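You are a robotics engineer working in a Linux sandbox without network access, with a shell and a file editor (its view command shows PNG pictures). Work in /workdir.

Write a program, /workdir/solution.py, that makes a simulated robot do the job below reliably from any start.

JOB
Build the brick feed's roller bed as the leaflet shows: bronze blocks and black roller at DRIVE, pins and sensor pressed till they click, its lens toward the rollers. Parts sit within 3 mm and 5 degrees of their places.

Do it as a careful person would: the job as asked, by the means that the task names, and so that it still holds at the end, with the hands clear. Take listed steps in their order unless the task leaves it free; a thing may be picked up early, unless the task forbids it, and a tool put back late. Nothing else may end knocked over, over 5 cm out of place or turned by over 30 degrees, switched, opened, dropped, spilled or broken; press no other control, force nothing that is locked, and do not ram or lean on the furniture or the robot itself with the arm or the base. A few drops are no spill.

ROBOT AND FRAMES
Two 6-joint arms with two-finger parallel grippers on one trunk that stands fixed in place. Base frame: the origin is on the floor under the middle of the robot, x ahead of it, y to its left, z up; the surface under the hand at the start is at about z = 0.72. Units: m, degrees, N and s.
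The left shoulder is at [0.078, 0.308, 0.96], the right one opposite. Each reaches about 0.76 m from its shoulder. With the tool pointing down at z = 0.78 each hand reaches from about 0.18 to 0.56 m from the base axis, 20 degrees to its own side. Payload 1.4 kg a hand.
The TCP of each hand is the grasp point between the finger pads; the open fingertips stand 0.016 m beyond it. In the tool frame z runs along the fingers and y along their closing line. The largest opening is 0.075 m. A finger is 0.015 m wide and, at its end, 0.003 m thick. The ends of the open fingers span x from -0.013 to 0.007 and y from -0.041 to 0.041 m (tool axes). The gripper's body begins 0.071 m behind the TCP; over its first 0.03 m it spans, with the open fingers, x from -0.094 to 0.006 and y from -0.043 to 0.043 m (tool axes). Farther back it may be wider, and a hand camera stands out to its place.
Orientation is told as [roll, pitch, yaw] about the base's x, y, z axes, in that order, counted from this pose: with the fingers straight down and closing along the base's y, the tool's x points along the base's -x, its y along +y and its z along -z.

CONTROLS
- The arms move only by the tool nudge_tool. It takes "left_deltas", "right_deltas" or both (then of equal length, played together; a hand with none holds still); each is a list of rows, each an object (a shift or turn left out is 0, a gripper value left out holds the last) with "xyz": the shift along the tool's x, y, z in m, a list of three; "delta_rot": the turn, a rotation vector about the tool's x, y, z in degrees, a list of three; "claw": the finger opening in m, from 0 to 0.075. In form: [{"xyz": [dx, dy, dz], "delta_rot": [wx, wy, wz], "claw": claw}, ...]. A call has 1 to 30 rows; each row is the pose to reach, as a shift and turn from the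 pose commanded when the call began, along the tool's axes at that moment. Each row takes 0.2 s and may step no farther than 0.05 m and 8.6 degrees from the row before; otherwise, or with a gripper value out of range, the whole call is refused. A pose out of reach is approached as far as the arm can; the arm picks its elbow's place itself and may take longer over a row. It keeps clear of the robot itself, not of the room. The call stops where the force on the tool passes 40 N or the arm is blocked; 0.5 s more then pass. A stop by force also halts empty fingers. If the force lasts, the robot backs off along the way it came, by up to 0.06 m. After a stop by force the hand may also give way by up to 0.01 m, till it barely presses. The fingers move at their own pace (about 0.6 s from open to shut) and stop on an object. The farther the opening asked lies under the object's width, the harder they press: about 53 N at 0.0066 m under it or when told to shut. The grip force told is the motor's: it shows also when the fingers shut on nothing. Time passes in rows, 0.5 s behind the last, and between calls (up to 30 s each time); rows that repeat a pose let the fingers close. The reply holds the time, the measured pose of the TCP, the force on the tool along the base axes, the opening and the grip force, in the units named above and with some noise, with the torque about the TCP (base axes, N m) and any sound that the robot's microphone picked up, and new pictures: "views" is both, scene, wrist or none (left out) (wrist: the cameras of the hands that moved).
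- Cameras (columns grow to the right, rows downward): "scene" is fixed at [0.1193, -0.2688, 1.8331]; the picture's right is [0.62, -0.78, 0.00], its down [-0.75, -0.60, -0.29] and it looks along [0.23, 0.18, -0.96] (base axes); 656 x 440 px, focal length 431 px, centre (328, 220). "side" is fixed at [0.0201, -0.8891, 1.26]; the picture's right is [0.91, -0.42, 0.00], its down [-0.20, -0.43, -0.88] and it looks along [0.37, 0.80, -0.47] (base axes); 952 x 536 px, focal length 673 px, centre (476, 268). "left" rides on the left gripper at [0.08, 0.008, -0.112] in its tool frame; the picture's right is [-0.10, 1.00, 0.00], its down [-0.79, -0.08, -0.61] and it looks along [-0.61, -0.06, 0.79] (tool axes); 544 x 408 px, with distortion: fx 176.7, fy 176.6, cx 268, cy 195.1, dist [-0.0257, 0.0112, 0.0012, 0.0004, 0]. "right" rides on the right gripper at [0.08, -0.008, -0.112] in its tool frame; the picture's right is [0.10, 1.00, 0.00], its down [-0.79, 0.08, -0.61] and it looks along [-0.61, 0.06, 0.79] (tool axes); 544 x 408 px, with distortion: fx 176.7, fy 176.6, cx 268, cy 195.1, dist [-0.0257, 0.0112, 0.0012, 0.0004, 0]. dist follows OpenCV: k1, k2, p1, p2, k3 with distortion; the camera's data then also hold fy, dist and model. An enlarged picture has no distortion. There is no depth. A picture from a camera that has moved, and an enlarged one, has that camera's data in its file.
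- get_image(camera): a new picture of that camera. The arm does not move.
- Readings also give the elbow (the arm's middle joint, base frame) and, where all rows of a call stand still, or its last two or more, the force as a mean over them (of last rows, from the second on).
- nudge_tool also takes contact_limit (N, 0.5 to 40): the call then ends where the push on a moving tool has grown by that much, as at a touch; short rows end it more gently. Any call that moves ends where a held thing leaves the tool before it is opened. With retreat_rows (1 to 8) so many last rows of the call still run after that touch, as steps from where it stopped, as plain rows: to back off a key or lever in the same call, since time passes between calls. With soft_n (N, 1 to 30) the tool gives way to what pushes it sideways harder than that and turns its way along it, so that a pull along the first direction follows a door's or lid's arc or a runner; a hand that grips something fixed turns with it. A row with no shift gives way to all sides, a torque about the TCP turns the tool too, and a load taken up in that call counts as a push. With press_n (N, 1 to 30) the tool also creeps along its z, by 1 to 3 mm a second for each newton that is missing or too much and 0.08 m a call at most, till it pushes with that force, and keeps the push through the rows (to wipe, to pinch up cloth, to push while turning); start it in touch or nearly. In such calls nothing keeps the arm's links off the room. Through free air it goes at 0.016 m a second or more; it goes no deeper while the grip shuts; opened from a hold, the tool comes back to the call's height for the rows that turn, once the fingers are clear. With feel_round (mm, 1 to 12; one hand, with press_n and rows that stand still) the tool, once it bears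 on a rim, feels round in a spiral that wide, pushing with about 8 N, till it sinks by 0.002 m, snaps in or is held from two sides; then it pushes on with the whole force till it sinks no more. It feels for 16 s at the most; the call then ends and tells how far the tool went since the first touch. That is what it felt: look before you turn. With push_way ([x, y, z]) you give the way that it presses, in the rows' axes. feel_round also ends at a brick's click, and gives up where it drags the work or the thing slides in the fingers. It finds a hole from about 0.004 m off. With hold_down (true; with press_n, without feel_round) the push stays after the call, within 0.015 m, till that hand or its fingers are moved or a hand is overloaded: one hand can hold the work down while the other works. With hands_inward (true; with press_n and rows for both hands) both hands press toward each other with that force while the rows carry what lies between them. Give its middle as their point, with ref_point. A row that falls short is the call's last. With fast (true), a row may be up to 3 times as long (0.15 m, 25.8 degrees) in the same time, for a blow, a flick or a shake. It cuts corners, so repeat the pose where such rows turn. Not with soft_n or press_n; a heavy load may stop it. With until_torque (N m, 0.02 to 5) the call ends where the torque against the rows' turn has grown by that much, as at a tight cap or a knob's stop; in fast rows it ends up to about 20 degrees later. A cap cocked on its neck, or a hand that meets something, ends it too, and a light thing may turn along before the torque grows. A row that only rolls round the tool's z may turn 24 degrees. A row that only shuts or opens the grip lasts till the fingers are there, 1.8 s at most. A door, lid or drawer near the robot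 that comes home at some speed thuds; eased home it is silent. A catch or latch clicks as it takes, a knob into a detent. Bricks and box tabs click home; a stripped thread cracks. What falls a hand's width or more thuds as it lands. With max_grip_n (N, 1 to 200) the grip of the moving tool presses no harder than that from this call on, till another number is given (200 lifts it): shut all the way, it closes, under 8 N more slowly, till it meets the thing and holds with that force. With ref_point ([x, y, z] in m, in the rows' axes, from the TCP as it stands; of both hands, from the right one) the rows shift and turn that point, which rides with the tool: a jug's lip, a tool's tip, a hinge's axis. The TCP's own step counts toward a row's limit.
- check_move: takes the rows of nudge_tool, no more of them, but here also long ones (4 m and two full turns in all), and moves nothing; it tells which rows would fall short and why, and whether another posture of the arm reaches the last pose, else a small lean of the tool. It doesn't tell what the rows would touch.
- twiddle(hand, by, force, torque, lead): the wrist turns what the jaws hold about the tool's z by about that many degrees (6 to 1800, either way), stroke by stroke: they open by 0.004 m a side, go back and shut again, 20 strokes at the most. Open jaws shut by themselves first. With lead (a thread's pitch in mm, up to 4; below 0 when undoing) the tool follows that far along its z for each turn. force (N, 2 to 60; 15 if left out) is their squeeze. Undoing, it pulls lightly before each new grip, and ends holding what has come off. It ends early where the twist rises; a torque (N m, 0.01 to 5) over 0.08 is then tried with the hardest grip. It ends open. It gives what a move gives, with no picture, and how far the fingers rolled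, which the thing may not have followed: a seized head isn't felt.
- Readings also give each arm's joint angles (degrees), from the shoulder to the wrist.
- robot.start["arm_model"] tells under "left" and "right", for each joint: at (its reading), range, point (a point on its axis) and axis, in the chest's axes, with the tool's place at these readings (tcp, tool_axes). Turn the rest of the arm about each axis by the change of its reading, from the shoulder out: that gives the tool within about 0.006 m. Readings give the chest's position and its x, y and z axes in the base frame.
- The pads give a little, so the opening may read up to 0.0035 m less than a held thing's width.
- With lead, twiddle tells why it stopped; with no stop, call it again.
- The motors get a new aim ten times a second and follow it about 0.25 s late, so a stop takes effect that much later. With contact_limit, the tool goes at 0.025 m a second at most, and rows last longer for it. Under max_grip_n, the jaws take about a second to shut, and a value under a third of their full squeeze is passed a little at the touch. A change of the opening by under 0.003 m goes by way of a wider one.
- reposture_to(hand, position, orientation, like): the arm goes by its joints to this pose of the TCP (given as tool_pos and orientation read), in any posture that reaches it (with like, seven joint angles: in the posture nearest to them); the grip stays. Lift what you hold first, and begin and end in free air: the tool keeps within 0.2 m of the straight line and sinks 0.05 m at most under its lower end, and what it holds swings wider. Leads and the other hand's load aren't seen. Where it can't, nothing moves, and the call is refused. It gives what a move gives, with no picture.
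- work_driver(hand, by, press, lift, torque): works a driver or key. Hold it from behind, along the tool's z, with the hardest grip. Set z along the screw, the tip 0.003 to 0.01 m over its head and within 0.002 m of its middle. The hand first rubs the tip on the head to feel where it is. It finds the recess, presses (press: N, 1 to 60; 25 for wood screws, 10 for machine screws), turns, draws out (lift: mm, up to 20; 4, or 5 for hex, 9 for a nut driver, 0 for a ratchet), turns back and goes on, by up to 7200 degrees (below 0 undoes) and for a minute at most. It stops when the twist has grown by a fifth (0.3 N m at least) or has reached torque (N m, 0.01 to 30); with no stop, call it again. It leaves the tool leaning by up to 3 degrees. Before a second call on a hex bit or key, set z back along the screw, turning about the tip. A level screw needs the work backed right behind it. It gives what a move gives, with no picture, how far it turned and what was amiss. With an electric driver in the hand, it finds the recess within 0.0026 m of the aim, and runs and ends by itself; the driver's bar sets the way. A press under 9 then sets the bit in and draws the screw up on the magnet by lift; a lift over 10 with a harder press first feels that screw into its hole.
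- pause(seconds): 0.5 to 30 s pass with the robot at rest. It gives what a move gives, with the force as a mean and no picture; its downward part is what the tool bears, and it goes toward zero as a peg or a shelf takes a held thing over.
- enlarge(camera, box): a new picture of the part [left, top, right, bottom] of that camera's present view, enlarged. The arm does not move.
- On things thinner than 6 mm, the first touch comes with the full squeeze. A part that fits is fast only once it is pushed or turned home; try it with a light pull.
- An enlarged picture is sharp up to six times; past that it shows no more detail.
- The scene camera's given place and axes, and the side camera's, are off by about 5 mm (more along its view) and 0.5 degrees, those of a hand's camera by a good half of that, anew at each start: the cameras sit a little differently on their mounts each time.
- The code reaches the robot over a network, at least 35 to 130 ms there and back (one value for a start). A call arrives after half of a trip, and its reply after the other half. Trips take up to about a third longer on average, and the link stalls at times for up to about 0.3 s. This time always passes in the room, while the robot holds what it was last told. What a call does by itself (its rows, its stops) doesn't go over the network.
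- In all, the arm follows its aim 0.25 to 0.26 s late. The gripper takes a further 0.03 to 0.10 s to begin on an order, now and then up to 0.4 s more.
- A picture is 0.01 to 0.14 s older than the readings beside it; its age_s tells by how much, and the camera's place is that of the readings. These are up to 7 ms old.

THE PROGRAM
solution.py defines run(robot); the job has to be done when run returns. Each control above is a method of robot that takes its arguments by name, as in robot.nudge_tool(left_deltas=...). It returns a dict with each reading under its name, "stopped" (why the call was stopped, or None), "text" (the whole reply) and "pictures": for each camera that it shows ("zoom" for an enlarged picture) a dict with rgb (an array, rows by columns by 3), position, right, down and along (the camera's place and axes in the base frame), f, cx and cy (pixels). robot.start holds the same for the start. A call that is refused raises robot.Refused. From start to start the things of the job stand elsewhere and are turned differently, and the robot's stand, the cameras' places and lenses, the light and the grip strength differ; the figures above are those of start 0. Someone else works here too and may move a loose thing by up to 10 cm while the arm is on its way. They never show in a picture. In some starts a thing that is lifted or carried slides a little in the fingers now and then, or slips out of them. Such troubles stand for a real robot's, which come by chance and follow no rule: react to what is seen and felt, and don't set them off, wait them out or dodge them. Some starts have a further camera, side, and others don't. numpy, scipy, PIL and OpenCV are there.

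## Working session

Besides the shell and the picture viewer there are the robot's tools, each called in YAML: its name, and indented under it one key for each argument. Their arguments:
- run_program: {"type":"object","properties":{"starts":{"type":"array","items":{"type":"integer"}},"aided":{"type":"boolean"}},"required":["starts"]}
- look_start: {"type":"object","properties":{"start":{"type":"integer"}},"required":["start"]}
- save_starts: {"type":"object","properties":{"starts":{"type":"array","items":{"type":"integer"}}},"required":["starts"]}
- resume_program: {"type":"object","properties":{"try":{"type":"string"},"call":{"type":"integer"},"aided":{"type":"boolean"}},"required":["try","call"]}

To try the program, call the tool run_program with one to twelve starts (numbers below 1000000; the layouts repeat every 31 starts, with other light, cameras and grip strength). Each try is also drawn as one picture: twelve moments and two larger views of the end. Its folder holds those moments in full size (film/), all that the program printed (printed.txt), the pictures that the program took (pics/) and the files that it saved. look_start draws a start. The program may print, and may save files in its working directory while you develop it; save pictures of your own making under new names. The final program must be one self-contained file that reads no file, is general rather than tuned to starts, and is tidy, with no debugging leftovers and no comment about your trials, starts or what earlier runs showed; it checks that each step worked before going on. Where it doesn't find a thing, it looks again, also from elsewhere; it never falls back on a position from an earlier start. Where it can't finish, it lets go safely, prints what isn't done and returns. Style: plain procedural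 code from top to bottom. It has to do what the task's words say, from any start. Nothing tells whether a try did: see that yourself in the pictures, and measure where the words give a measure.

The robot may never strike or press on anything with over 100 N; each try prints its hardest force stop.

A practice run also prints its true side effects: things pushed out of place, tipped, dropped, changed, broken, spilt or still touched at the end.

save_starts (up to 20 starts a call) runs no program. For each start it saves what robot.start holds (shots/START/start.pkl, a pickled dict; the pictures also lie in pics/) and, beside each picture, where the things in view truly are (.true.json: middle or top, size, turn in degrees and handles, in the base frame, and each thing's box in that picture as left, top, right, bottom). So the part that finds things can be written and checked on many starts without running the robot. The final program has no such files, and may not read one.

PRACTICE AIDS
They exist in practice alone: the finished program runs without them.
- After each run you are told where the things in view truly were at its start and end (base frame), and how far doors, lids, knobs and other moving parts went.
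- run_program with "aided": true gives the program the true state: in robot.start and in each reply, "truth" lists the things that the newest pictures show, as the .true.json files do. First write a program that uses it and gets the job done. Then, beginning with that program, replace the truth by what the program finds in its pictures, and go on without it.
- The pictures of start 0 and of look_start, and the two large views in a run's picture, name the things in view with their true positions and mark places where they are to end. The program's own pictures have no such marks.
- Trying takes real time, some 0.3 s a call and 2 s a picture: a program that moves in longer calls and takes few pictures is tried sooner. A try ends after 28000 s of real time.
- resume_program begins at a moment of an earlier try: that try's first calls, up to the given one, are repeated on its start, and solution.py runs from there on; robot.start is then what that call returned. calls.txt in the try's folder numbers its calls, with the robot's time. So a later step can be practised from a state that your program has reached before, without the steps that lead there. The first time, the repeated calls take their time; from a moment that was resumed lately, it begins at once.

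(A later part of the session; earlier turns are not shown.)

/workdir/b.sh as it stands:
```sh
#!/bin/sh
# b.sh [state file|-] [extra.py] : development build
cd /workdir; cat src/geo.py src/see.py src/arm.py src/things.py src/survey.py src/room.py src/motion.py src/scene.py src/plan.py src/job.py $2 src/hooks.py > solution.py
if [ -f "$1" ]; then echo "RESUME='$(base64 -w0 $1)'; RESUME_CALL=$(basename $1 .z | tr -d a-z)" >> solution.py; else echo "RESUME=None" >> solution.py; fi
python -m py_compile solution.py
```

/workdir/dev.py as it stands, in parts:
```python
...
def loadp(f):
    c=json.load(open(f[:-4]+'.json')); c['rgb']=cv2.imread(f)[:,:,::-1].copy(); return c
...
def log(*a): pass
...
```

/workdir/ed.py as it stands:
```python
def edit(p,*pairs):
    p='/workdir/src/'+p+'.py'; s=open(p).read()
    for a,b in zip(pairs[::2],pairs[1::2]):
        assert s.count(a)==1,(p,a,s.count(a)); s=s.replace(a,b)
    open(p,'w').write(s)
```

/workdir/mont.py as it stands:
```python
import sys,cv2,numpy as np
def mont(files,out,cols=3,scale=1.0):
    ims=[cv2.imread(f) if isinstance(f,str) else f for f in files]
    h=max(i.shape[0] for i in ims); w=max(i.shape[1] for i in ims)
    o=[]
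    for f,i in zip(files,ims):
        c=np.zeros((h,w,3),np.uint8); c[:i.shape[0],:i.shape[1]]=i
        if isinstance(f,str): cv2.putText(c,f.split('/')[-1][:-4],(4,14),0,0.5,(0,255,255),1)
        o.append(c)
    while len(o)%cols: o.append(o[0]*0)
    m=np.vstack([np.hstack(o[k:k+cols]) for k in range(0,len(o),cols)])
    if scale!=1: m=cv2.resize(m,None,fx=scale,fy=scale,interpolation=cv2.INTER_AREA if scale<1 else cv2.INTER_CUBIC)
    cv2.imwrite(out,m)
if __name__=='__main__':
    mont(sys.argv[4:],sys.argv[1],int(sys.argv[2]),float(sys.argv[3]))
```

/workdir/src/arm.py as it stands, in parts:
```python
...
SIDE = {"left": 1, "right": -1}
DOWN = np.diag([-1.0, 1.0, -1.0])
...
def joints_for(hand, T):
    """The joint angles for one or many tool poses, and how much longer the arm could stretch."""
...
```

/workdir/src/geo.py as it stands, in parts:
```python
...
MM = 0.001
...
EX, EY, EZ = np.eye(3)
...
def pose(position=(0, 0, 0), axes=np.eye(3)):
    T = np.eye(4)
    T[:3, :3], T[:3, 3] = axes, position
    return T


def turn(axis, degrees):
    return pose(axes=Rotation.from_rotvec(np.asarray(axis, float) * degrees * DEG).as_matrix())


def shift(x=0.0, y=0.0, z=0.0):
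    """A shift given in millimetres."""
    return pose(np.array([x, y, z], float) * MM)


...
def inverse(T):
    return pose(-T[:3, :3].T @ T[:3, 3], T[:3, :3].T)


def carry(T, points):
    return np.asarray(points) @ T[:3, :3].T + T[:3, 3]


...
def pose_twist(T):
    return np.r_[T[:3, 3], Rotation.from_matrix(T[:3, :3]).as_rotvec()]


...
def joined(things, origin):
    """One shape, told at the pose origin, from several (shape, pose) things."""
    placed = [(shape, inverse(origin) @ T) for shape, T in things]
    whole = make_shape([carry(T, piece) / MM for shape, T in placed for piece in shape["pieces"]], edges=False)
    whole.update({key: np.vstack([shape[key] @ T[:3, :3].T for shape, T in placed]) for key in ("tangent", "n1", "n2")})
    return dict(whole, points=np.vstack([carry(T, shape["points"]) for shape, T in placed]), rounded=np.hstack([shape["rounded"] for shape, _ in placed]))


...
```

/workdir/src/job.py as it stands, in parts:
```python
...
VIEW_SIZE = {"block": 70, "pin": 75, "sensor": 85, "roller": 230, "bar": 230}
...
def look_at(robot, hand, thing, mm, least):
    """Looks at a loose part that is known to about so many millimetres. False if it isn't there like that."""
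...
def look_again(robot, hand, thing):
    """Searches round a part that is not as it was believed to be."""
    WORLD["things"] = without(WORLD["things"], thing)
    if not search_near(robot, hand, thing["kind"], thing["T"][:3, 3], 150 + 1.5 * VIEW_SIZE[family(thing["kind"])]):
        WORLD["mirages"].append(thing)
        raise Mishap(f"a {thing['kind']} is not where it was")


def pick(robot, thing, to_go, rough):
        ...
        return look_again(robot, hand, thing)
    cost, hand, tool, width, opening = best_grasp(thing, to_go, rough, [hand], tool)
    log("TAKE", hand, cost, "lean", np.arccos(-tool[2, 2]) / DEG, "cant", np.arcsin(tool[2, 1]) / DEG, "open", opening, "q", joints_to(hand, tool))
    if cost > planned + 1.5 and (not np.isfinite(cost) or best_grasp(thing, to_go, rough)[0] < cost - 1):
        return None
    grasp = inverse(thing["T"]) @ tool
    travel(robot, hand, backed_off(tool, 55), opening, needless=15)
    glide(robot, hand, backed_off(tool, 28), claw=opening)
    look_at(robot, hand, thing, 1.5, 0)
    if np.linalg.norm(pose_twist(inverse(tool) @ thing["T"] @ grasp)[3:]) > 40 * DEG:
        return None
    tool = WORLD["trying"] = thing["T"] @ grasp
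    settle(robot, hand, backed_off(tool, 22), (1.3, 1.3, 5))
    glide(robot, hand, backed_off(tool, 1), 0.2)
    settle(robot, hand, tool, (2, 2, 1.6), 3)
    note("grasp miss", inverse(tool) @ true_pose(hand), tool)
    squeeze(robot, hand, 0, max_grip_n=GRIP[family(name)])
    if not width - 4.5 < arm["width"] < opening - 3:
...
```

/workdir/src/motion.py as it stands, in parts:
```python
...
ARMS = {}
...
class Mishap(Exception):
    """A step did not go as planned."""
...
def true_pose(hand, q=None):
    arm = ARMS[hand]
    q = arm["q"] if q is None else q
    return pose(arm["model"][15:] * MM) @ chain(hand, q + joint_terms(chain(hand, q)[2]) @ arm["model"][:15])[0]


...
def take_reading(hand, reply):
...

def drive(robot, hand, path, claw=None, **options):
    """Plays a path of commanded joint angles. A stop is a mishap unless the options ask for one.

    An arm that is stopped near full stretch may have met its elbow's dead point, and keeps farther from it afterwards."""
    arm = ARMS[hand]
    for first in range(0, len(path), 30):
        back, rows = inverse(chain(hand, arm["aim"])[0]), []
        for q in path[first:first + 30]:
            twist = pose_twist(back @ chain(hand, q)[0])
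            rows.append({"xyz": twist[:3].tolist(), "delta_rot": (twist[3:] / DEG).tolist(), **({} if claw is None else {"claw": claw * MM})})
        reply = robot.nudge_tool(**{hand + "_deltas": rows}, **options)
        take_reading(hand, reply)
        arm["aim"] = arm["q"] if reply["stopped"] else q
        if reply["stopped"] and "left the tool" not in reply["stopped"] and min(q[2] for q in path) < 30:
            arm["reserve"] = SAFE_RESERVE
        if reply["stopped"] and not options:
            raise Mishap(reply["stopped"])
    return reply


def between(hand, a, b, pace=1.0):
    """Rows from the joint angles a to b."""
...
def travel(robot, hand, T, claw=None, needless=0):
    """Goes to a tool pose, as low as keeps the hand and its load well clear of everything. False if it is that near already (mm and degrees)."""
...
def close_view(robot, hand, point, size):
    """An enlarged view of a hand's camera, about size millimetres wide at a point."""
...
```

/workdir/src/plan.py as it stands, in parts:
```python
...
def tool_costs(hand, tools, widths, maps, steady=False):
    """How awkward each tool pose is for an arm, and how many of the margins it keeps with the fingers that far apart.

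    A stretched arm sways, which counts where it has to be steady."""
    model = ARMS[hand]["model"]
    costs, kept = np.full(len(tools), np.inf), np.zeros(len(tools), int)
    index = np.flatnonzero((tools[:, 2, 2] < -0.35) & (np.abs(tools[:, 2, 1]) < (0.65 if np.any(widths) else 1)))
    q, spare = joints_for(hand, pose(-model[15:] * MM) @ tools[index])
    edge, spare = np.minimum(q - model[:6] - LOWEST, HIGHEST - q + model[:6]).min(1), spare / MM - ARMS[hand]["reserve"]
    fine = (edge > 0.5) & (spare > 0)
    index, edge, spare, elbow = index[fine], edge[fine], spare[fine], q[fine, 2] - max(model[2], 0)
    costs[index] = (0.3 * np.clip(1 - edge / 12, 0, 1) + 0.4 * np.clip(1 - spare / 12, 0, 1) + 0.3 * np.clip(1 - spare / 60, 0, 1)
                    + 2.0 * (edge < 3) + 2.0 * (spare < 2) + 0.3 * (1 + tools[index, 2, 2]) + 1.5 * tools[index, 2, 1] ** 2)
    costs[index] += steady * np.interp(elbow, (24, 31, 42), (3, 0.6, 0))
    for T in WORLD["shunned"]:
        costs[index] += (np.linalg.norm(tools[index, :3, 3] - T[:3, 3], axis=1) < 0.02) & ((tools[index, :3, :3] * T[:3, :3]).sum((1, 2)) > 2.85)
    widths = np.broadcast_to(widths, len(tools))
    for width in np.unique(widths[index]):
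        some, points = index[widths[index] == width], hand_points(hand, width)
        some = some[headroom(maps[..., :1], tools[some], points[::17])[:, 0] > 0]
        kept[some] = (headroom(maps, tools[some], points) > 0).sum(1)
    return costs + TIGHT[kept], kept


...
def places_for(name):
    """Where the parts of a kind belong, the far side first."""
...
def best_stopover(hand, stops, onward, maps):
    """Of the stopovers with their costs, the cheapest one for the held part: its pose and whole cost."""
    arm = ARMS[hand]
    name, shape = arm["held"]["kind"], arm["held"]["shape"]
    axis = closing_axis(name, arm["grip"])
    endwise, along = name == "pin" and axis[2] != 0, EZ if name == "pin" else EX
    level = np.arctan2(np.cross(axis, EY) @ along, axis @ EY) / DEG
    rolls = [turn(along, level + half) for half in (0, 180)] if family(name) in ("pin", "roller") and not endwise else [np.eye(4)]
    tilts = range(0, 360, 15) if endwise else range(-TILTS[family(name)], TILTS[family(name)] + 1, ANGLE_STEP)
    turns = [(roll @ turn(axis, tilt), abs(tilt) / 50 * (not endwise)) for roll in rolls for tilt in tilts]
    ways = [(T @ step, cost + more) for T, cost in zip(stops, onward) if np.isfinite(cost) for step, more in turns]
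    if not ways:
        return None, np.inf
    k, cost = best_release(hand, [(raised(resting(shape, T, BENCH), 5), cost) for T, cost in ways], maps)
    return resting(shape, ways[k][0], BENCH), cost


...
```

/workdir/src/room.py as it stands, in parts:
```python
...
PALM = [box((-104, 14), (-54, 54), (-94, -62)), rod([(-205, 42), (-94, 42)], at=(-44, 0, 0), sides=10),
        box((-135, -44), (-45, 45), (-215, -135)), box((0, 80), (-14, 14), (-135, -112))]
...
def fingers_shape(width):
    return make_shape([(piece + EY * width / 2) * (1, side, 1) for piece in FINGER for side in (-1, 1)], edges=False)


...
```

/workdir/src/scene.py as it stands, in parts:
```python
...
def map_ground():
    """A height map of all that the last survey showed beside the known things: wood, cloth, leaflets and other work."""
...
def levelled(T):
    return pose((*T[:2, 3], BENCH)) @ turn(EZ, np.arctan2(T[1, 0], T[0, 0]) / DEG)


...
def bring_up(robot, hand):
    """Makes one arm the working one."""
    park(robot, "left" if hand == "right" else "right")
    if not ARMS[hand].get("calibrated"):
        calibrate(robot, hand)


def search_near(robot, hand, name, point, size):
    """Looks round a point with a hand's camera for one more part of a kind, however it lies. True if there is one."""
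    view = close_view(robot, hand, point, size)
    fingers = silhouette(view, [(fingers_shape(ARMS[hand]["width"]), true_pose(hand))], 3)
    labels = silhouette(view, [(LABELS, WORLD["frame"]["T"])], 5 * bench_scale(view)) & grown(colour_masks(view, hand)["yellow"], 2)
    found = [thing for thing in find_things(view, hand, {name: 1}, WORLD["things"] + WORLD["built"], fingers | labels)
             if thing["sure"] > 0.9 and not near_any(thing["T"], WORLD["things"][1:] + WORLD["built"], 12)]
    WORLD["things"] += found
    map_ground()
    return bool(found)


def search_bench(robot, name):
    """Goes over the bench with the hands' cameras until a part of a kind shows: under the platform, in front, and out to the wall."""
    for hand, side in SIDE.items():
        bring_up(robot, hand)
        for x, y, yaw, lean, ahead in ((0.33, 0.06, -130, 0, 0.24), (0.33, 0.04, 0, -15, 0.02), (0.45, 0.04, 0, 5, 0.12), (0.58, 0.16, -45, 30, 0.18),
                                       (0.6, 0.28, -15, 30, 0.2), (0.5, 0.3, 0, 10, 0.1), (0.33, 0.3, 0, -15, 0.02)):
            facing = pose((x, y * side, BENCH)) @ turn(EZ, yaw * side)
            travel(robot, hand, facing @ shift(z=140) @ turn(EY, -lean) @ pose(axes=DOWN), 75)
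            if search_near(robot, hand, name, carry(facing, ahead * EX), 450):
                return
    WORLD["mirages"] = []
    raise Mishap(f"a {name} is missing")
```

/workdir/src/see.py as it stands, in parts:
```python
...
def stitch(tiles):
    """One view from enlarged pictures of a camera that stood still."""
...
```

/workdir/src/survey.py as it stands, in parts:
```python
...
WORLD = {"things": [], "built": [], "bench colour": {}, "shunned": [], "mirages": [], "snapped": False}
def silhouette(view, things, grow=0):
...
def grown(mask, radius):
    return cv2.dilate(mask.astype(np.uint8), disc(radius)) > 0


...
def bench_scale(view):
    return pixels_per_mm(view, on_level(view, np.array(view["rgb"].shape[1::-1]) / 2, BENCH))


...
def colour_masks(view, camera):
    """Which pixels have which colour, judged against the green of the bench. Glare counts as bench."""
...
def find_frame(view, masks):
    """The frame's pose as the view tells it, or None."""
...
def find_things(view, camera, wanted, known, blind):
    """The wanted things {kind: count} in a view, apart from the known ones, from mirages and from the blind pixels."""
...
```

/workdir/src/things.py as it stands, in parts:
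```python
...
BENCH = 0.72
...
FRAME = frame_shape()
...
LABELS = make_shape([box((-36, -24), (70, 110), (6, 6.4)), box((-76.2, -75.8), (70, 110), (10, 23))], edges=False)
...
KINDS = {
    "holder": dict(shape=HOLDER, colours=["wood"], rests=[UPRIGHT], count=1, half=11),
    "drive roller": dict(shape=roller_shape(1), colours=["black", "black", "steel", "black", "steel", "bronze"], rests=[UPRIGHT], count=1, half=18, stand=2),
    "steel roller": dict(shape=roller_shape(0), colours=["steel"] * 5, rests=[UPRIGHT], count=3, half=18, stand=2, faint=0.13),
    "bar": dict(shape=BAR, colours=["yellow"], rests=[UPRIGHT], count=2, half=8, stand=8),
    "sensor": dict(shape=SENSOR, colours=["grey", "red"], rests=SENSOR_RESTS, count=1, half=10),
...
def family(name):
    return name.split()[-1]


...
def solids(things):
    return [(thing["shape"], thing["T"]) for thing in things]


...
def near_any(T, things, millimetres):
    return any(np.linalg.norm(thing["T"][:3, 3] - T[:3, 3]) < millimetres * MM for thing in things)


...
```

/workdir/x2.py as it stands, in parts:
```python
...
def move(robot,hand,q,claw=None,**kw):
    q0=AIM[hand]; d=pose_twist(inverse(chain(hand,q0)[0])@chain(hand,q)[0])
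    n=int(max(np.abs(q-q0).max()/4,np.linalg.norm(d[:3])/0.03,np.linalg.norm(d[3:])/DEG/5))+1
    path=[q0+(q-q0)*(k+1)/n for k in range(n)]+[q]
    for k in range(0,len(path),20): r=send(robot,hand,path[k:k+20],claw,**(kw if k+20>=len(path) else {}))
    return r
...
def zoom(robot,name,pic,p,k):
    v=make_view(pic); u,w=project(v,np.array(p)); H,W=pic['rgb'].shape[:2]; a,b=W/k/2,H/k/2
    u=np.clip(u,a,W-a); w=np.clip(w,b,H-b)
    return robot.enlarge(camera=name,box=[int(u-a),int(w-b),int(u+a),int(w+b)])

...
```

```bash
cd /workdir && python - <<'E'
from ed import edit
edit('plan','np.interp(elbow, (24, 31, 42), (3, 0.6, 0))','np.interp(elbow, (24, 31, 40), (3, 0.5, 0))',
'''    """Of the stopovers with their costs, the cheapest one for the held part: its pose and whole cost."""''',
'''    """Of the stopovers with their costs, the cheapest one for the held part: its pose and whole cost. It should not tumble under the platform."""''',
'''    ways = [(T @ step, cost + more) for T, cost in zip(stops, onward) if np.isfinite(cost) for step, more in turns]''',
'''    ways = [(T @ step, cost + more + 0.4 * (T[0, 3] < 0.28)) for T, cost in zip(stops, onward) if np.isfinite(cost) for step, more in turns]''')
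edit('motion','''def drive(robot, hand, path, claw=None, **options):''','''def come_to_rest(robot, hand):
    """Takes readings until an arm has stopped swaying."""
    for _ in range(5):
        before = ARMS[hand]["read"][:3, 3]
        take_reading(hand, robot.pause(seconds=0.7))
        log("sway", ARMS[hand]["q"][2], np.linalg.norm(ARMS[hand]["read"][:3, 3] - before) / MM)
        if np.linalg.norm(ARMS[hand]["read"][:3, 3] - before) < 0.7 * MM:
            break


def drive(robot, hand, path, claw=None, **options):''',
'''    An arm that is stopped near full stretch may have met its elbow's dead point, and keeps farther from it afterwards."""''',
'''    Near full stretch an arm sways on after a move. If it is stopped there, it may have met its elbow's dead point, and keeps farther from it."""''',
'''            raise Mishap(reply["stopped"])
    return reply
''','''            raise Mishap(reply["stopped"])
    if arm["q"][2] < 34:
        come_to_rest(robot, hand)
    return reply
''')
s=open('src/scene.py').read()
i=s.index('def search_near')
s=s[:i]+'''def search_near(robot, hand, name, point, size):
    """Looks round a point with a hand's camera for one more part of a kind, however it lies. Gives a list with that part, or an empty one."""
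    view, tool = close_view(robot, hand, point, size), true_pose(hand)
    gripper = silhouette(view, [(fingers_shape(ARMS[hand]["width"]), tool), ({"pieces": [PALM[0] * MM]}, tool)], 3)
    labels = silhouette(view, [(LABELS, WORLD["frame"]["T"])], 5 * bench_scale(view)) & grown(colour_masks(view, hand)["yellow"], 2)
    return [thing for thing in find_things(view, hand, {name: 1}, WORLD["things"] + WORLD["built"], gripper | labels)
            if thing["sure"] > 0.9 and not near_any(thing["T"], WORLD["things"][1:] + WORLD["built"], 12)]


def add_surest(found):
    WORLD["things"].append(max(found, key=lambda thing: thing["sure"]))
    map_ground()


def search_bench(robot, name):
    """Goes over the bench with the hands' cameras until a part of a kind shows clearly: along the platform, in front, and out to the wall."""
    lookouts = ((0.33, 0.06, -130, 0, 0.24), (0.33, 0.08, 0, -22, -0.08), (0.33, 0.04, 0, -15, 0.02), (0.45, 0.04, 0, 5, 0.12), (0.58, 0.16, -45, 30, 0.18),
                (0.6, 0.28, -15, 30, 0.2), (0.5, 0.3, 0, 10, 0.1), (0.33, 0.3, 0, -15, 0.02), (0.33, 0.3, 0, -22, -0.08))
    found = []
    for hand, (x, y, yaw, lean, ahead) in itertools.product(SIDE, lookouts):
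        facing = pose((x, y * SIDE[hand], BENCH)) @ turn(EZ, yaw * SIDE[hand])
        bring_up(robot, hand)
        travel(robot, hand, facing @ shift(z=140) @ turn(EY, -lean) @ pose(axes=DOWN), 75)
        found += search_near(robot, hand, name, carry(facing, ahead * EX), 450)
        log("search", hand, x, y, [(round(thing["sure"], 2), thing["T"][:3, 3] * 1000) for thing in found])
        if any(thing["sure"] > 1.25 for thing in found):
            break
    if not found:
        WORLD["mirages"] = []
        raise Mishap(f"a {name} is missing")
    add_surest(found)
'''
open('src/scene.py','w').write(s)
edit('job','''    if not search_near(robot, hand, thing["kind"], thing["T"][:3, 3], 150 + 1.5 * VIEW_SIZE[family(thing["kind"])]):
        WORLD["mirages"].append(thing)
        raise Mishap(f"a {thing['kind']} is not where it was")
''','''    found = search_near(robot, hand, thing["kind"], thing["T"][:3, 3], 150 + 1.5 * VIEW_SIZE[family(thing["kind"])])
    if not found:
        WORLD["mirages"].append(thing)
        raise Mishap(f"a {thing['kind']} is not where it was")
    add_surest(found)


def vanished(robot, hand, thing):
    """Whether bare bench shows where a part is believed to be."""
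    view = close_view(robot, hand, thing["T"][:3, 3], 100 + VIEW_SIZE[family(thing["kind"])])
    there = silhouette(view, solids([thing]))
    return (colour_masks(view, hand)["bench"] & there).sum() > 0.75 * there.sum()
''','''    look_at(robot, hand, thing, 1.5, 0)
    if np.linalg.norm(pose_twist(inverse(tool) @ thing["T"] @ grasp)''','''    if not look_at(robot, hand, thing, 1.5, 0) and vanished(robot, hand, thing):
        return look_again(robot, hand, thing)
    if np.linalg.norm(pose_twist(inverse(tool) @ thing["T"] @ grasp)''')
E
grep -n "search_near\|PLATFORM\|faint" src/*.py | cut -c1-220
cat > lk.py <<'E'
exec(open('dev.py').read())
for x,y,yaw,lean,ahead in ((0.33,0.08,0,-22,-0.08),(0.33,0.3,0,-22,-0.08),(0.33,0.3,0,-15,0.02),(0.33, 0.04, 0, -15, 0.02)):
    T=pose((x,y,BENCH))@turn(EZ,yaw)@shift(z=140)@turn(EY,-lean)@pose(axes=DOWN)
    print(joints_for('left',T))
E
python lk.py
```

```text
src/job.py:80:    found = search_near(robot, hand, thing["kind"], thing["T"][:3, 3], 150 + 1.5 * VIEW_SIZE[family(thing["kind"])])
src/scene.py:7:    cube, pieces = box(*[(-1, 1)] * 3) * MM, list(PLATFORM["pieces"])
src/scene.py:137:def search_near(robot, hand, name, point, size):
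src/scene.py:160:        found += search_near(robot, hand, name, carry(facing, ahead * EX), 450)
src/survey.py:40:    inside[inside] = ~hidden(eye, spots[inside], [(PLATFORM, np.eye(4))])
src/survey.py:210:            sure = share + kind.get("faint", 0) + 0.5 * min(filled, 0.8)
src/things.py:46:PLATFORM = make_shape([box((-100, 175), (-445, 445), (795, 865))], edges=False)
src/things.py:54:# its wooden stand holds it (mm) and what share of its outline is too faint to show.
src/things.py:58:    "steel roller": dict(shape=roller_shape(0), colours=["steel"] * 5, rests=[UPRIGHT], count=3, half=18, stand=2, faint=0.13),
(array([30.53, 47.67, 72.25, 79.27, 79.03, 28.67]), np.float64(0.06575244316446582))
(array([-0.  , 35.47, 93.82, 72.72, 90.  , -0.  ]), np.float64(0.12086267824475244))
(array([ -0.  ,  28.96, 100.72,  65.32,  90.  ,  -0.  ]), np.float64(0.14156306586087763))
(array([36.18, 46.41, 71.21, 74.58, 81.21, 35.24]), np.float64(0.06350207646597111))
```

```bash
cd /workdir && awk '$1>=700 && $1<=860 {printf "%s:%s ", $1, substr($NF,1,3)}' runs/028_start20/calls.txt; echo; ls runs/028_start20/pics | grep zoom.png | sort -n | head -24 | tr '\n' ' '; cat > seed.py <<'E'
exec(open('dev.py').read())
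d=sys.argv[1]
fs=sorted(glob.glob(f'runs/{d}/pics/*zoom.png'),key=lambda f:int(f.split('/')[-1].split('_')[0]))
P=[loadp(f) for f in fs[:24]]; P=[p for p in P if p['position'][2]>1.5][:17]
v=stitch(P); m=colour_masks(v,'scene'); seen=find_frame(v,m)
F=levelled(seen); print(F[:3,3])
open('seed_data.py','w').write('_F=np.array(%r); _E=np.array(%r)\n'%(F.tolist(),(F@inverse(seen)).tolist()))
E
python seed.py 028_start20; cat > ex_s.py <<'E'

def DEV_STEPS(steps):
    fr = WORLD['frame'] = {'kind': 'frame', 'shape': FRAME, 'T': _F}; WORLD['scene error'] = _E
    for name in steps[:-1]:
        for place in places_for(name):
            t = {'kind': name, 'shape': KINDS[name]['shape'], 'T': place}; fr['shape'] = joined(solids([fr, t]), fr['T']); WORLD['built'].append(t)
    return steps[-1:]
E
cat seed_data.py ex_s.py > ex_s2.py; ./b.sh - ex_s2.py
```

```text
700:nud 701:nud 702:nud 703:nud 704:nud 705:nud 706:nud 707:nud 708:nud 709:nud 710:nud 711:nud 712:nud 713:nud 714:nud 715:nud 716:nud 717:nud 718:nud 719:nud 720:nud 721:nud 722:nud 723:nud 724:nud 725:nud 726:nud 727:nud 728:nud 729:nud 730:nud 731:nud 732:nud 733:nud 734:nud 735:nud 736:nud 737:nud 738:nud 739:nud 740:nud 741:nud 742:nud 743:nud 744:nud 745:nud 746:nud 747:nud 748:nud 749:nud 750:nud 751:nud 752:nud 753:nud 754:nud 755:nud 756:nud 757:nud 758:nud 759:nud 760:rep 761:nud 762:rep 763:enl 764:nud 765:nud 766:enl 767:nud 768:nud 769:nud 770:nud 771:nud 772:nud 773:nud 774:enl 775:enl 776:enl 777:enl 778:enl 779:enl 780:enl 781:enl 782:enl 783:enl 784:enl 785:enl 786:enl 787:enl 788:enl 789:enl 790:enl 791:nud 792:nud 793:nud 794:enl 795:nud 796:enl 797:nud 798:nud 799:nud 800:enl 801:enl 802:rep 803:nud 804:nud 805:rep 806:nud 807:enl 808:enl 809:enl 810:enl 811:enl 812:enl 813:enl 814:enl 815:enl 816:enl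 817:enl 818:enl 819:enl 820:enl 821:enl 822:enl 823:enl 824:nud 825:nud 826:enl 827:nud 828:enl 829:nud 830:enl 831:nud 832:enl 833:rep 834:nud 835:nud 836:rep 837:nud 838:enl 839:enl 840:enl 841:enl 842:enl 843:enl 844:enl 845:enl 846:enl 847:enl 848:enl 849:enl 850:enl 851:enl 852:enl 853:enl 854:enl 855:nud 856:nud 857:enl 858:enl 859:rep 860:nud 
003_zoom.png 008_zoom.png 011_zoom.png 012_zoom.png 013_zoom.png 014_zoom.png 015_zoom.png 016_zoom.png 017_zoom.png 018_zoom.png 019_zoom.png 020_zoom.png 021_zoom.png 022_zoom.png 023_zoom.png 024_zoom.png 025_zoom.png 026_zoom.png 027_zoom.png 030_zoom.png 033_zoom.png 036_zoom.png 039_zoom.png 043_zoom.png [ 0.51 -0.2   0.72]
```

resume_program:
  try: "028_start20"
  call: 773

```text
start 20: the program ran to its end; ended at 6227 s after 694 calls; force stops 0; side effects: none; picture: runs/030_start20/film.png
truly, at the start (base frame, m): bronze bearing block middle [0.4, 0.085, 0.733], turned -2.0 degrees; bronze bearing block middle [0.288, 0.089, 0.733], turned -102.0 degrees; nylon bearing block middle [0.343, 0.098, 0.733], turned -76.0 degrees; nylon bearing block middle [0.471, 0.1, 0.733], turned 88.0 degrees; nylon bearing block middle [0.536, 0.124, 0.733], turned -62.0 degrees; nylon bearing block middle [0.54, 0.055, 0.733], turned 80.0 degrees; nylon bearing block middle [0.66, 0.068, 0.733], turned 45.0 degrees; nylon bearing block middle [0.583, 0.076, 0.733], turned -93.0 degrees; drive roller middle [0.41, -0.481, 0.74], turned 180.0 degrees; steel roller middle [0.477, -0.475, 0.74], turned 180.0 degrees; steel roller middle [0.543, -0.475, 0.74], turned 180.0 degrees; steel roller middle [0.61, -0.475, 0.74], turned 180.0 degrees; keeper bar middle [0.51, 0.005, 0.733], turned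 0.0 degrees; keeper bar middle [0.514, -0.047, 0.733], turned 1.0 degrees; lock pin middle [0.32, -0.044, 0.728], turned 13.0 degrees; lock pin middle [0.347, -0.122, 0.728], turned 102.0 degrees
truly, at the end (base frame, m): bronze bearing block middle [0.45, -0.12, 0.763], turned -90.0 degrees; nylon bearing block middle [0.45, -0.18, 0.763], turned -90.0 degrees; nylon bearing block middle [0.45, -0.241, 0.763], turned 90.0 degrees; nylon bearing block middle [0.45, -0.3, 0.763], turned -90.0 degrees; nylon bearing block middle [0.59, -0.3, 0.763], turned 90.0 degrees; nylon bearing block middle [0.59, -0.24, 0.763], turned -90.0 degrees; drive roller middle [0.527, -0.12, 0.767], turned -90.0 degrees; steel roller middle [0.519, -0.18, 0.767], turned -90.0 degrees; steel roller middle [0.519, -0.241, 0.767], turned -90.0 degrees; steel roller middle [0.52, -0.3, 0.767], turned -90.0 degrees; keeper bar middle [0.589, -0.21, 0.781], turned 90.0 degrees; keeper bar middle [0.449, -0.21, 0.781], turned 90.0 degrees; lock pin middle [0.59, -0.332, 0.785], turned 149.0 degrees; lock pin middle [0.45, -0.332, 0.785], turned 18.0 degrees; lock pin middle [0.45, -0.088, 0.785], turned 39.0 degrees; lock pin middle [0.59, -0.088, 0.785], turned 65.0 degrees
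Trying again: a sensor can't be reached
Trying again: a sensor can't be reached
Trying again: a sensor can't be reached
Trying again: a sensor can't be reached
Trying again: a sensor can't be reached
Trying again: a sensor can't be reached
Trying again: the fingers missed a sensor
Trying again: a sensor can't be reached
Trying again: a sensor is not where it was
Trying again: a sensor can't be reached
Trying again: a sensor can't be reached
Not done: 1 x sensor
```

```bash
cd /workdir && cp old/final28.py solution.py && ls -la --time-style=full-iso runs/030_start20 | head -12; grep -a -E "search|plan|MISHAP|end|TAKE|SHOVE|sway" runs/030_start20/log.txt | cut -c1-260 | head -90
```

```text
total 15908
drwxr-xr-x   4 agent agent    4096 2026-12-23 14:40:14.533752239 +0000 .
drwxr-xr-x 123 agent agent    4096 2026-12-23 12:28:29.650107238 +0000 ..
-rw-r--r--   1 agent agent   33196 1970-01-01 00:00:00.000000000 +0000 calls.txt
drwxr-xr-x   2 agent agent    4096 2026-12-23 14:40:14.469752242 +0000 film
-rw-r--r--   1 agent agent 1508762 1970-01-01 00:00:00.000000000 +0000 film.png
-rw-r--r--   1 agent agent   26104 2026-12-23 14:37:21.085760028 +0000 log.txt
-rw-r--r--   1 agent agent   26880 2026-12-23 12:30:47.230425375 +0000 o0003_1_tips.jpg
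-rw-r--r--   1 agent agent   39342 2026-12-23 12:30:55.363575944 +0000 o0007_2_tips.jpg
-rw-r--r--   1 agent agent   47367 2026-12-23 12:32:06.245710027 +0000 o0028_3_frame.jpg
-rw-r--r--   1 agent agent   46174 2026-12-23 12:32:13.337594286 +0000 o0030_4_frame.jpg
-rw-r--r--   1 agent agent   40409 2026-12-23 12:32:19.563059995 +0000 o0032_5_frame.jpg
36 search left 0.33 0.06 []
38 search left 0.33 0.08 []
40 search left 0.33 0.04 []
42 search left 0.45 0.04 []
44 search left 0.58 0.16 [(1.12, array([ 738.7, -177.5,  740.3]))]
46 search left 0.60 0.28 [(1.12, array([ 738.7, -177.5,  740.3]))]
48 search left 0.50 0.30 [(1.12, array([ 738.7, -177.5,  740.3]))]
50 search left 0.33 0.30 [(1.12, array([ 738.7, -177.5,  740.3]))]
52 search left 0.33 0.30 [(1.12, array([ 738.7, -177.5,  740.3]))]
63 search right 0.33 0.06 [(1.12, array([ 738.7, -177.5,  740.3]))]
65 search right 0.33 0.08 [(1.12, array([ 738.7, -177.5,  740.3]))]
67 search right 0.33 0.04 [(1.12, array([ 738.7, -177.5,  740.3]))]
69 search right 0.45 0.04 [(1.12, array([ 738.7, -177.5,  740.3])), (np.float32(1.05), array([442.4, -84. , 759.3]))]
71 search right 0.58 0.16 [(1.12, array([ 738.7, -177.5,  740.3])), (np.float32(1.05), array([442.4, -84. , 759.3])), (1.06, array([744.7, -28.7, 732.2]))]
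73 search right 0.60 0.28 [(1.12, array([ 738.7, -177.5,  740.3])), (np.float32(1.05), array([442.4, -84. , 759.3])), (1.06, array([744.7, -28.7, 732.2])), (0.96, array([ 729.3, -263. ,  740. ]))]
75 search right 0.50 0.30 [(1.12, array([ 738.7, -177.5,  740.3])), (np.float32(1.05), array([442.4, -84. , 759.3])), (1.06, array([744.7, -28.7, 732.2])), (0.96, array([ 729.3, -263. ,  740. ])), (0.98, array([ 729.1, -267.3,  740.9]))]
77 search right 0.33 0.30 [(1.12, array([ 738.7, -177.5,  740.3])), (np.float32(1.05), array([442.4, -84. , 759.3])), (1.06, array([744.7, -28.7, 732.2])), (0.96, array([ 729.3, -263. ,  740. ])), (0.98, array([ 729.1, -267.3,  740.9]))]
79 search right 0.33 0.30 [(1.12, array([ 738.7, -177.5,  740.3])), (np.float32(1.05), array([442.4, -84. , 759.3])), (1.06, array([744.7, -28.7, 732.2])), (0.96, array([ 729.3, -263. ,  740. ])), (0.98, array([ 729.1, -267.3,  740.9]))]
79 plan sensor 0 inf [ 738.7 -177.5  740.3]
79 plan sensor 1 inf [ 738.7 -177.5  740.3]
79 plan sensor 2 inf [ 738.7 -177.5  740.3]
79 MISHAP a sensor can't be reached 
104 search left 0.33 0.06 []
106 search left 0.33 0.08 []
108 search left 0.33 0.04 []
110 sway 30.80 0.10
111 search left 0.45 0.04 []
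113 search left 0.58 0.16 [(1.01, array([ 766.5, -175.1,  741.6]))]
115 search left 0.60 0.28 [(1.01, array([ 766.5, -175.1,  741.6]))]
117 search left 0.50 0.30 [(1.01, array([ 766.5, -175.1,  741.6]))]
119 search left 0.33 0.30 [(1.01, array([ 766.5, -175.1,  741.6]))]
121 search left 0.33 0.30 [(1.01, array([ 766.5, -175.1,  741.6]))]
125 search right 0.33 0.06 [(1.01, array([ 766.5, -175.1,  741.6]))]
127 search right 0.33 0.08 [(1.01, array([ 766.5, -175.1,  741.6]))]
129 search right 0.33 0.04 [(1.01, array([ 766.5, -175.1,  741.6]))]
131 search right 0.45 0.04 [(1.01, array([ 766.5, -175.1,  741.6])), (np.float32(1.06), array([441.8, -84.6, 759.6]))]
133 search right 0.58 0.16 [(1.01, array([ 766.5, -175.1,  741.6])), (np.float32(1.06), array([441.8, -84.6, 759.6])), (1.08, array([797. ,   3.7, 732.9]))]
135 search right 0.60 0.28 [(1.01, array([ 766.5, -175.1,  741.6])), (np.float32(1.06), array([441.8, -84.6, 759.6])), (1.08, array([797. ,   3.7, 732.9])), (0.97, array([ 729.4, -262.9,  740.3]))]
137 search right 0.50 0.30 [(1.01, array([ 766.5, -175.1,  741.6])), (np.float32(1.06), array([441.8, -84.6, 759.6])), (1.08, array([797. ,   3.7, 732.9])), (0.97, array([ 729.4, -262.9,  740.3])), (1.01, array([ 728.7, -266.8,  740.8]))]
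139 search right 0.33 0.30 [(1.01, array([ 766.5, -175.1,  741.6])), (np.float32(1.06), array([441.8, -84.6, 759.6])), (1.08, array([797. ,   3.7, 732.9])), (0.97, array([ 729.4, -262.9,  740.3])), (1.01, array([ 728.7, -266.8,  740.8]))]
141 search right 0.33 0.30 [(1.01, array([ 766.5, -175.1,  741.6])), (np.float32(1.06), array([441.8, -84.6, 759.6])), (1.08, array([797. ,   3.7, 732.9])), (0.97, array([ 729.4, -262.9,  740.3])), (1.01, array([ 728.7, -266.8,  740.8]))]
141 plan sensor 0 inf [797.    3.7 732.9]
141 plan sensor 1 inf [797.    3.7 732.9]
141 plan sensor 2 inf [797.    3.7 732.9]
141 MISHAP a sensor can't be reached 
166 search left 0.33 0.06 []
168 search left 0.33 0.08 []
170 search left 0.33 0.04 []
172 search left 0.45 0.04 []
174 search left 0.58 0.16 [(1.03, array([ 760.2, -164.5,  740.7]))]
176 search left 0.60 0.28 [(1.03, array([ 760.2, -164.5,  740.7]))]
178 search left 0.50 0.30 [(1.03, array([ 760.2, -164.5,  740.7]))]
180 search left 0.33 0.30 [(1.03, array([ 760.2, -164.5,  740.7]))]
182 search left 0.33 0.30 [(1.03, array([ 760.2, -164.5,  740.7]))]
186 search right 0.33 0.06 [(1.03, array([ 760.2, -164.5,  740.7]))]
188 search right 0.33 0.08 [(1.03, array([ 760.2, -164.5,  740.7]))]
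190 search right 0.33 0.04 [(1.03, array([ 760.2, -164.5,  740.7]))]
192 search right 0.45 0.04 [(1.03, array([ 760.2, -164.5,  740.7])), (np.float32(1.03), array([441.5, -84.6, 759.9]))]
194 search right 0.58 0.16 [(1.03, array([ 760.2, -164.5,  740.7])), (np.float32(1.03), array([441.5, -84.6, 759.9])), (1.08, array([747.2, -23.9, 730.2]))]
196 search right 0.60 0.28 [(1.03, array([ 760.2, -164.5,  740.7])), (np.float32(1.03), array([441.5, -84.6, 759.9])), (1.08, array([747.2, -23.9, 730.2])), (0.96, array([ 729.9, -261.7,  740.1]))]
198 search right 0.50 0.30 [(1.03, array([ 760.2, -164.5,  740.7])), (np.float32(1.03), array([441.5, -84.6, 759.9])), (1.08, array([747.2, -23.9, 730.2])), (0.96, array([ 729.9, -261.7,  740.1])), (1.0, array([ 727.9, -267.6,  740.8]))]
200 search right 0.33 0.30 [(1.03, array([ 760.2, -164.5,  740.7])), (np.float32(1.03), array([441.5, -84.6, 759.9])), (1.08, array([747.2, -23.9, 730.2])), (0.96, array([ 729.9, -261.7,  740.1])), (1.0, array([ 727.9, -267.6,  740.8]))]
202 search right 0.33 0.30 [(1.03, array([ 760.2, -164.5,  740.7])), (np.float32(1.03), array([441.5, -84.6, 759.9])), (1.08, array([747.2, -23.9, 730.2])), (0.96, array([ 729.9, -261.7,  740.1])), (1.0, array([ 727.9, -267.6,  740.8]))]
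202 plan sensor 0 inf [747.2 -23.9 730.2]
202 plan sensor 1 inf [747.2 -23.9 730.2]
202 plan sensor 2 inf [747.2 -23.9 730.2]
202 MISHAP a sensor can't be reached 
227 search left 0.33 0.06 []
229 search left 0.33 0.08 []
231 search left 0.33 0.04 []
233 search left 0.45 0.04 [(np.float32(1.1), array([ 677.3, -247.8,  732. ]))]
235 search left 0.58 0.16 [(np.float32(1.1), array([ 677.3, -247.8,  732. ]))]
237 search left 0.60 0.28 [(np.float32(1.1), array([ 677.3, -247.8,  732. ]))]
239 search left 0.50 0.30 [(np.float32(1.1), array([ 677.3, -247.8,  732. ]))]
241 search left 0.33 0.30 [(np.float32(1.1), array([ 677.3, -247.8,  732. ]))]
243 search left 0.33 0.30 [(np.float32(1.1), array([ 677.3, -247.8,  732. ]))]
247 search right 0.33 0.06 [(np.float32(1.1), array([ 677.3, -247.8,  732. ]))]
249 search right 0.33 0.08 [(np.float32(1.1), array([ 677.3, -247.8,  732. ]))]
251 search right 0.33 0.04 [(np.float32(1.1), array([ 677.3, -247.8,  732. ]))]
253 search right 0.45 0.04 [(np.float32(1.1), array([ 677.3, -247.8,  732. ])), (1.04, array([558.7, -75. , 751.4]))]
255 search right 0.58 0.16 [(np.float32(1.1), array([ 677.3, -247.8,  732. ])), (1.04, array([558.7, -75. , 751.4]))]
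257 search right 0.60 0.28 [(np.float32(1.1), array([ 677.3, -247.8,  732. ])), (1.04, array([558.7, -75. , 751.4])), (0.94, array([ 730.7, -262.5,  740.1]))]
259 search right 0.50 0.30 [(np.float32(1.1), array([ 677.3, -247.8,  732. ])), (1.04, array([558.7, -75. , 751.4])), (0.94, array([ 730.7, -262.5,  740.1])), (0.99, array([ 729.2, -267.1,  740.7]))]
261 search right 0.33 0.30 [(np.float32(1.1), array([ 677.3, -247.8,  732. ])), (1.04, array([558.7, -75. , 751.4])), (0.94, array([ 730.7, -262.5,  740.1])), (0.99, array([ 729.2, -267.1,  740.7]))]
263 search right 0.33 0.30 [(np.float32(1.1), array([ 677.3, -247.8,  732. ])), (1.04, array([558.7, -75. , 751.4])), (0.94, array([ 730.7, -262.5,  740.1])), (0.99, array([ 729.2, -267.1,  740.7])), (np.float32(1.01), array([ 150.8, -285.5,  740.7]))]
263 plan sensor 0 inf [ 677.3 -247.8  732. ]
263 plan sensor 1 inf [ 677.3 -247.8  732. ]
263 plan sensor 2 inf [ 677.3 -247.8  732. ]
263 MISHAP a sensor can't be reached 
288 search left 0.33 0.06 []
```

```bash
cd /workdir && cp -r src old/src30 && cp old/src28/* src/ && cp old/final28.py solution.py && for s in 20 21 22 23 24 25 26 27 28 29; do cmp solution.py runs/028_start$s/solution.py && echo "$s same: $(tail -1 runs/028_start$s/printed.txt) ($(grep -c 'Trying again' runs/028_start$s/printed.txt) retries)"; done; python -m py_compile solution.py && echo compiles; grep -n -E "\bopen\(|pickle|truth|\blog\(|\bnote\(|checkpoint|dev_|imwrite|imread|TODO" solution.py | grep -v "np.log"; head -22 solution.py; grep -n "print(" solution.py | cut -c1-170
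```

```text
20 same: Not done: 1 x sensor (11 retries)
21 same: The roller bed is built. (1 retries)
22 same: The roller bed is built. (0 retries)
23 same: The roller bed is built. (1 retries)
24 same: The roller bed is built. (0 retries)
25 same: The roller bed is built. (5 retries)
26 same: The roller bed is built. (2 retries)
27 same: The roller bed is built. (0 retries)
28 same: The roller bed is built. (0 retries)
29 same: The roller bed is built. (0 retries)
compiles
"""Builds the brick feed's roller bed.

The scene camera finds the frame and the parts by their colours and outlines. Each arm learns where it truly is by looking at the
frame with its own camera. Then, in the leaflet's order, every part is taken, looked at in the fingers, worked into its place and
looked at again. A part that is badly placed for this is first put down and taken anew, shoved or raked within reach. After a
mishap the hands are freed and the bench is surveyed again.

Poses are 4 x 4 matrices in metres. Bare lengths are in millimetres and angles in degrees.
"""
import contextlib
import functools
import itertools

import cv2
import numpy as np
from scipy.spatial import ConvexHull
from scipy.spatial.transform import Rotation

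MM = 0.001
DEG = np.pi / 180
EX, EY, EZ = np.eye(3)

2066:                print("Trying again:", mishap)
2076:        print("Nothing is done, as an arm could not be parked:", mishap)
2084:            print("Trying again:", mishap)
2086:    print("Not done: " + ", ".join(f"{count} x {name}" for name, count in left.items() if count) if any(left.values()) else "The roller bed is built.")
```

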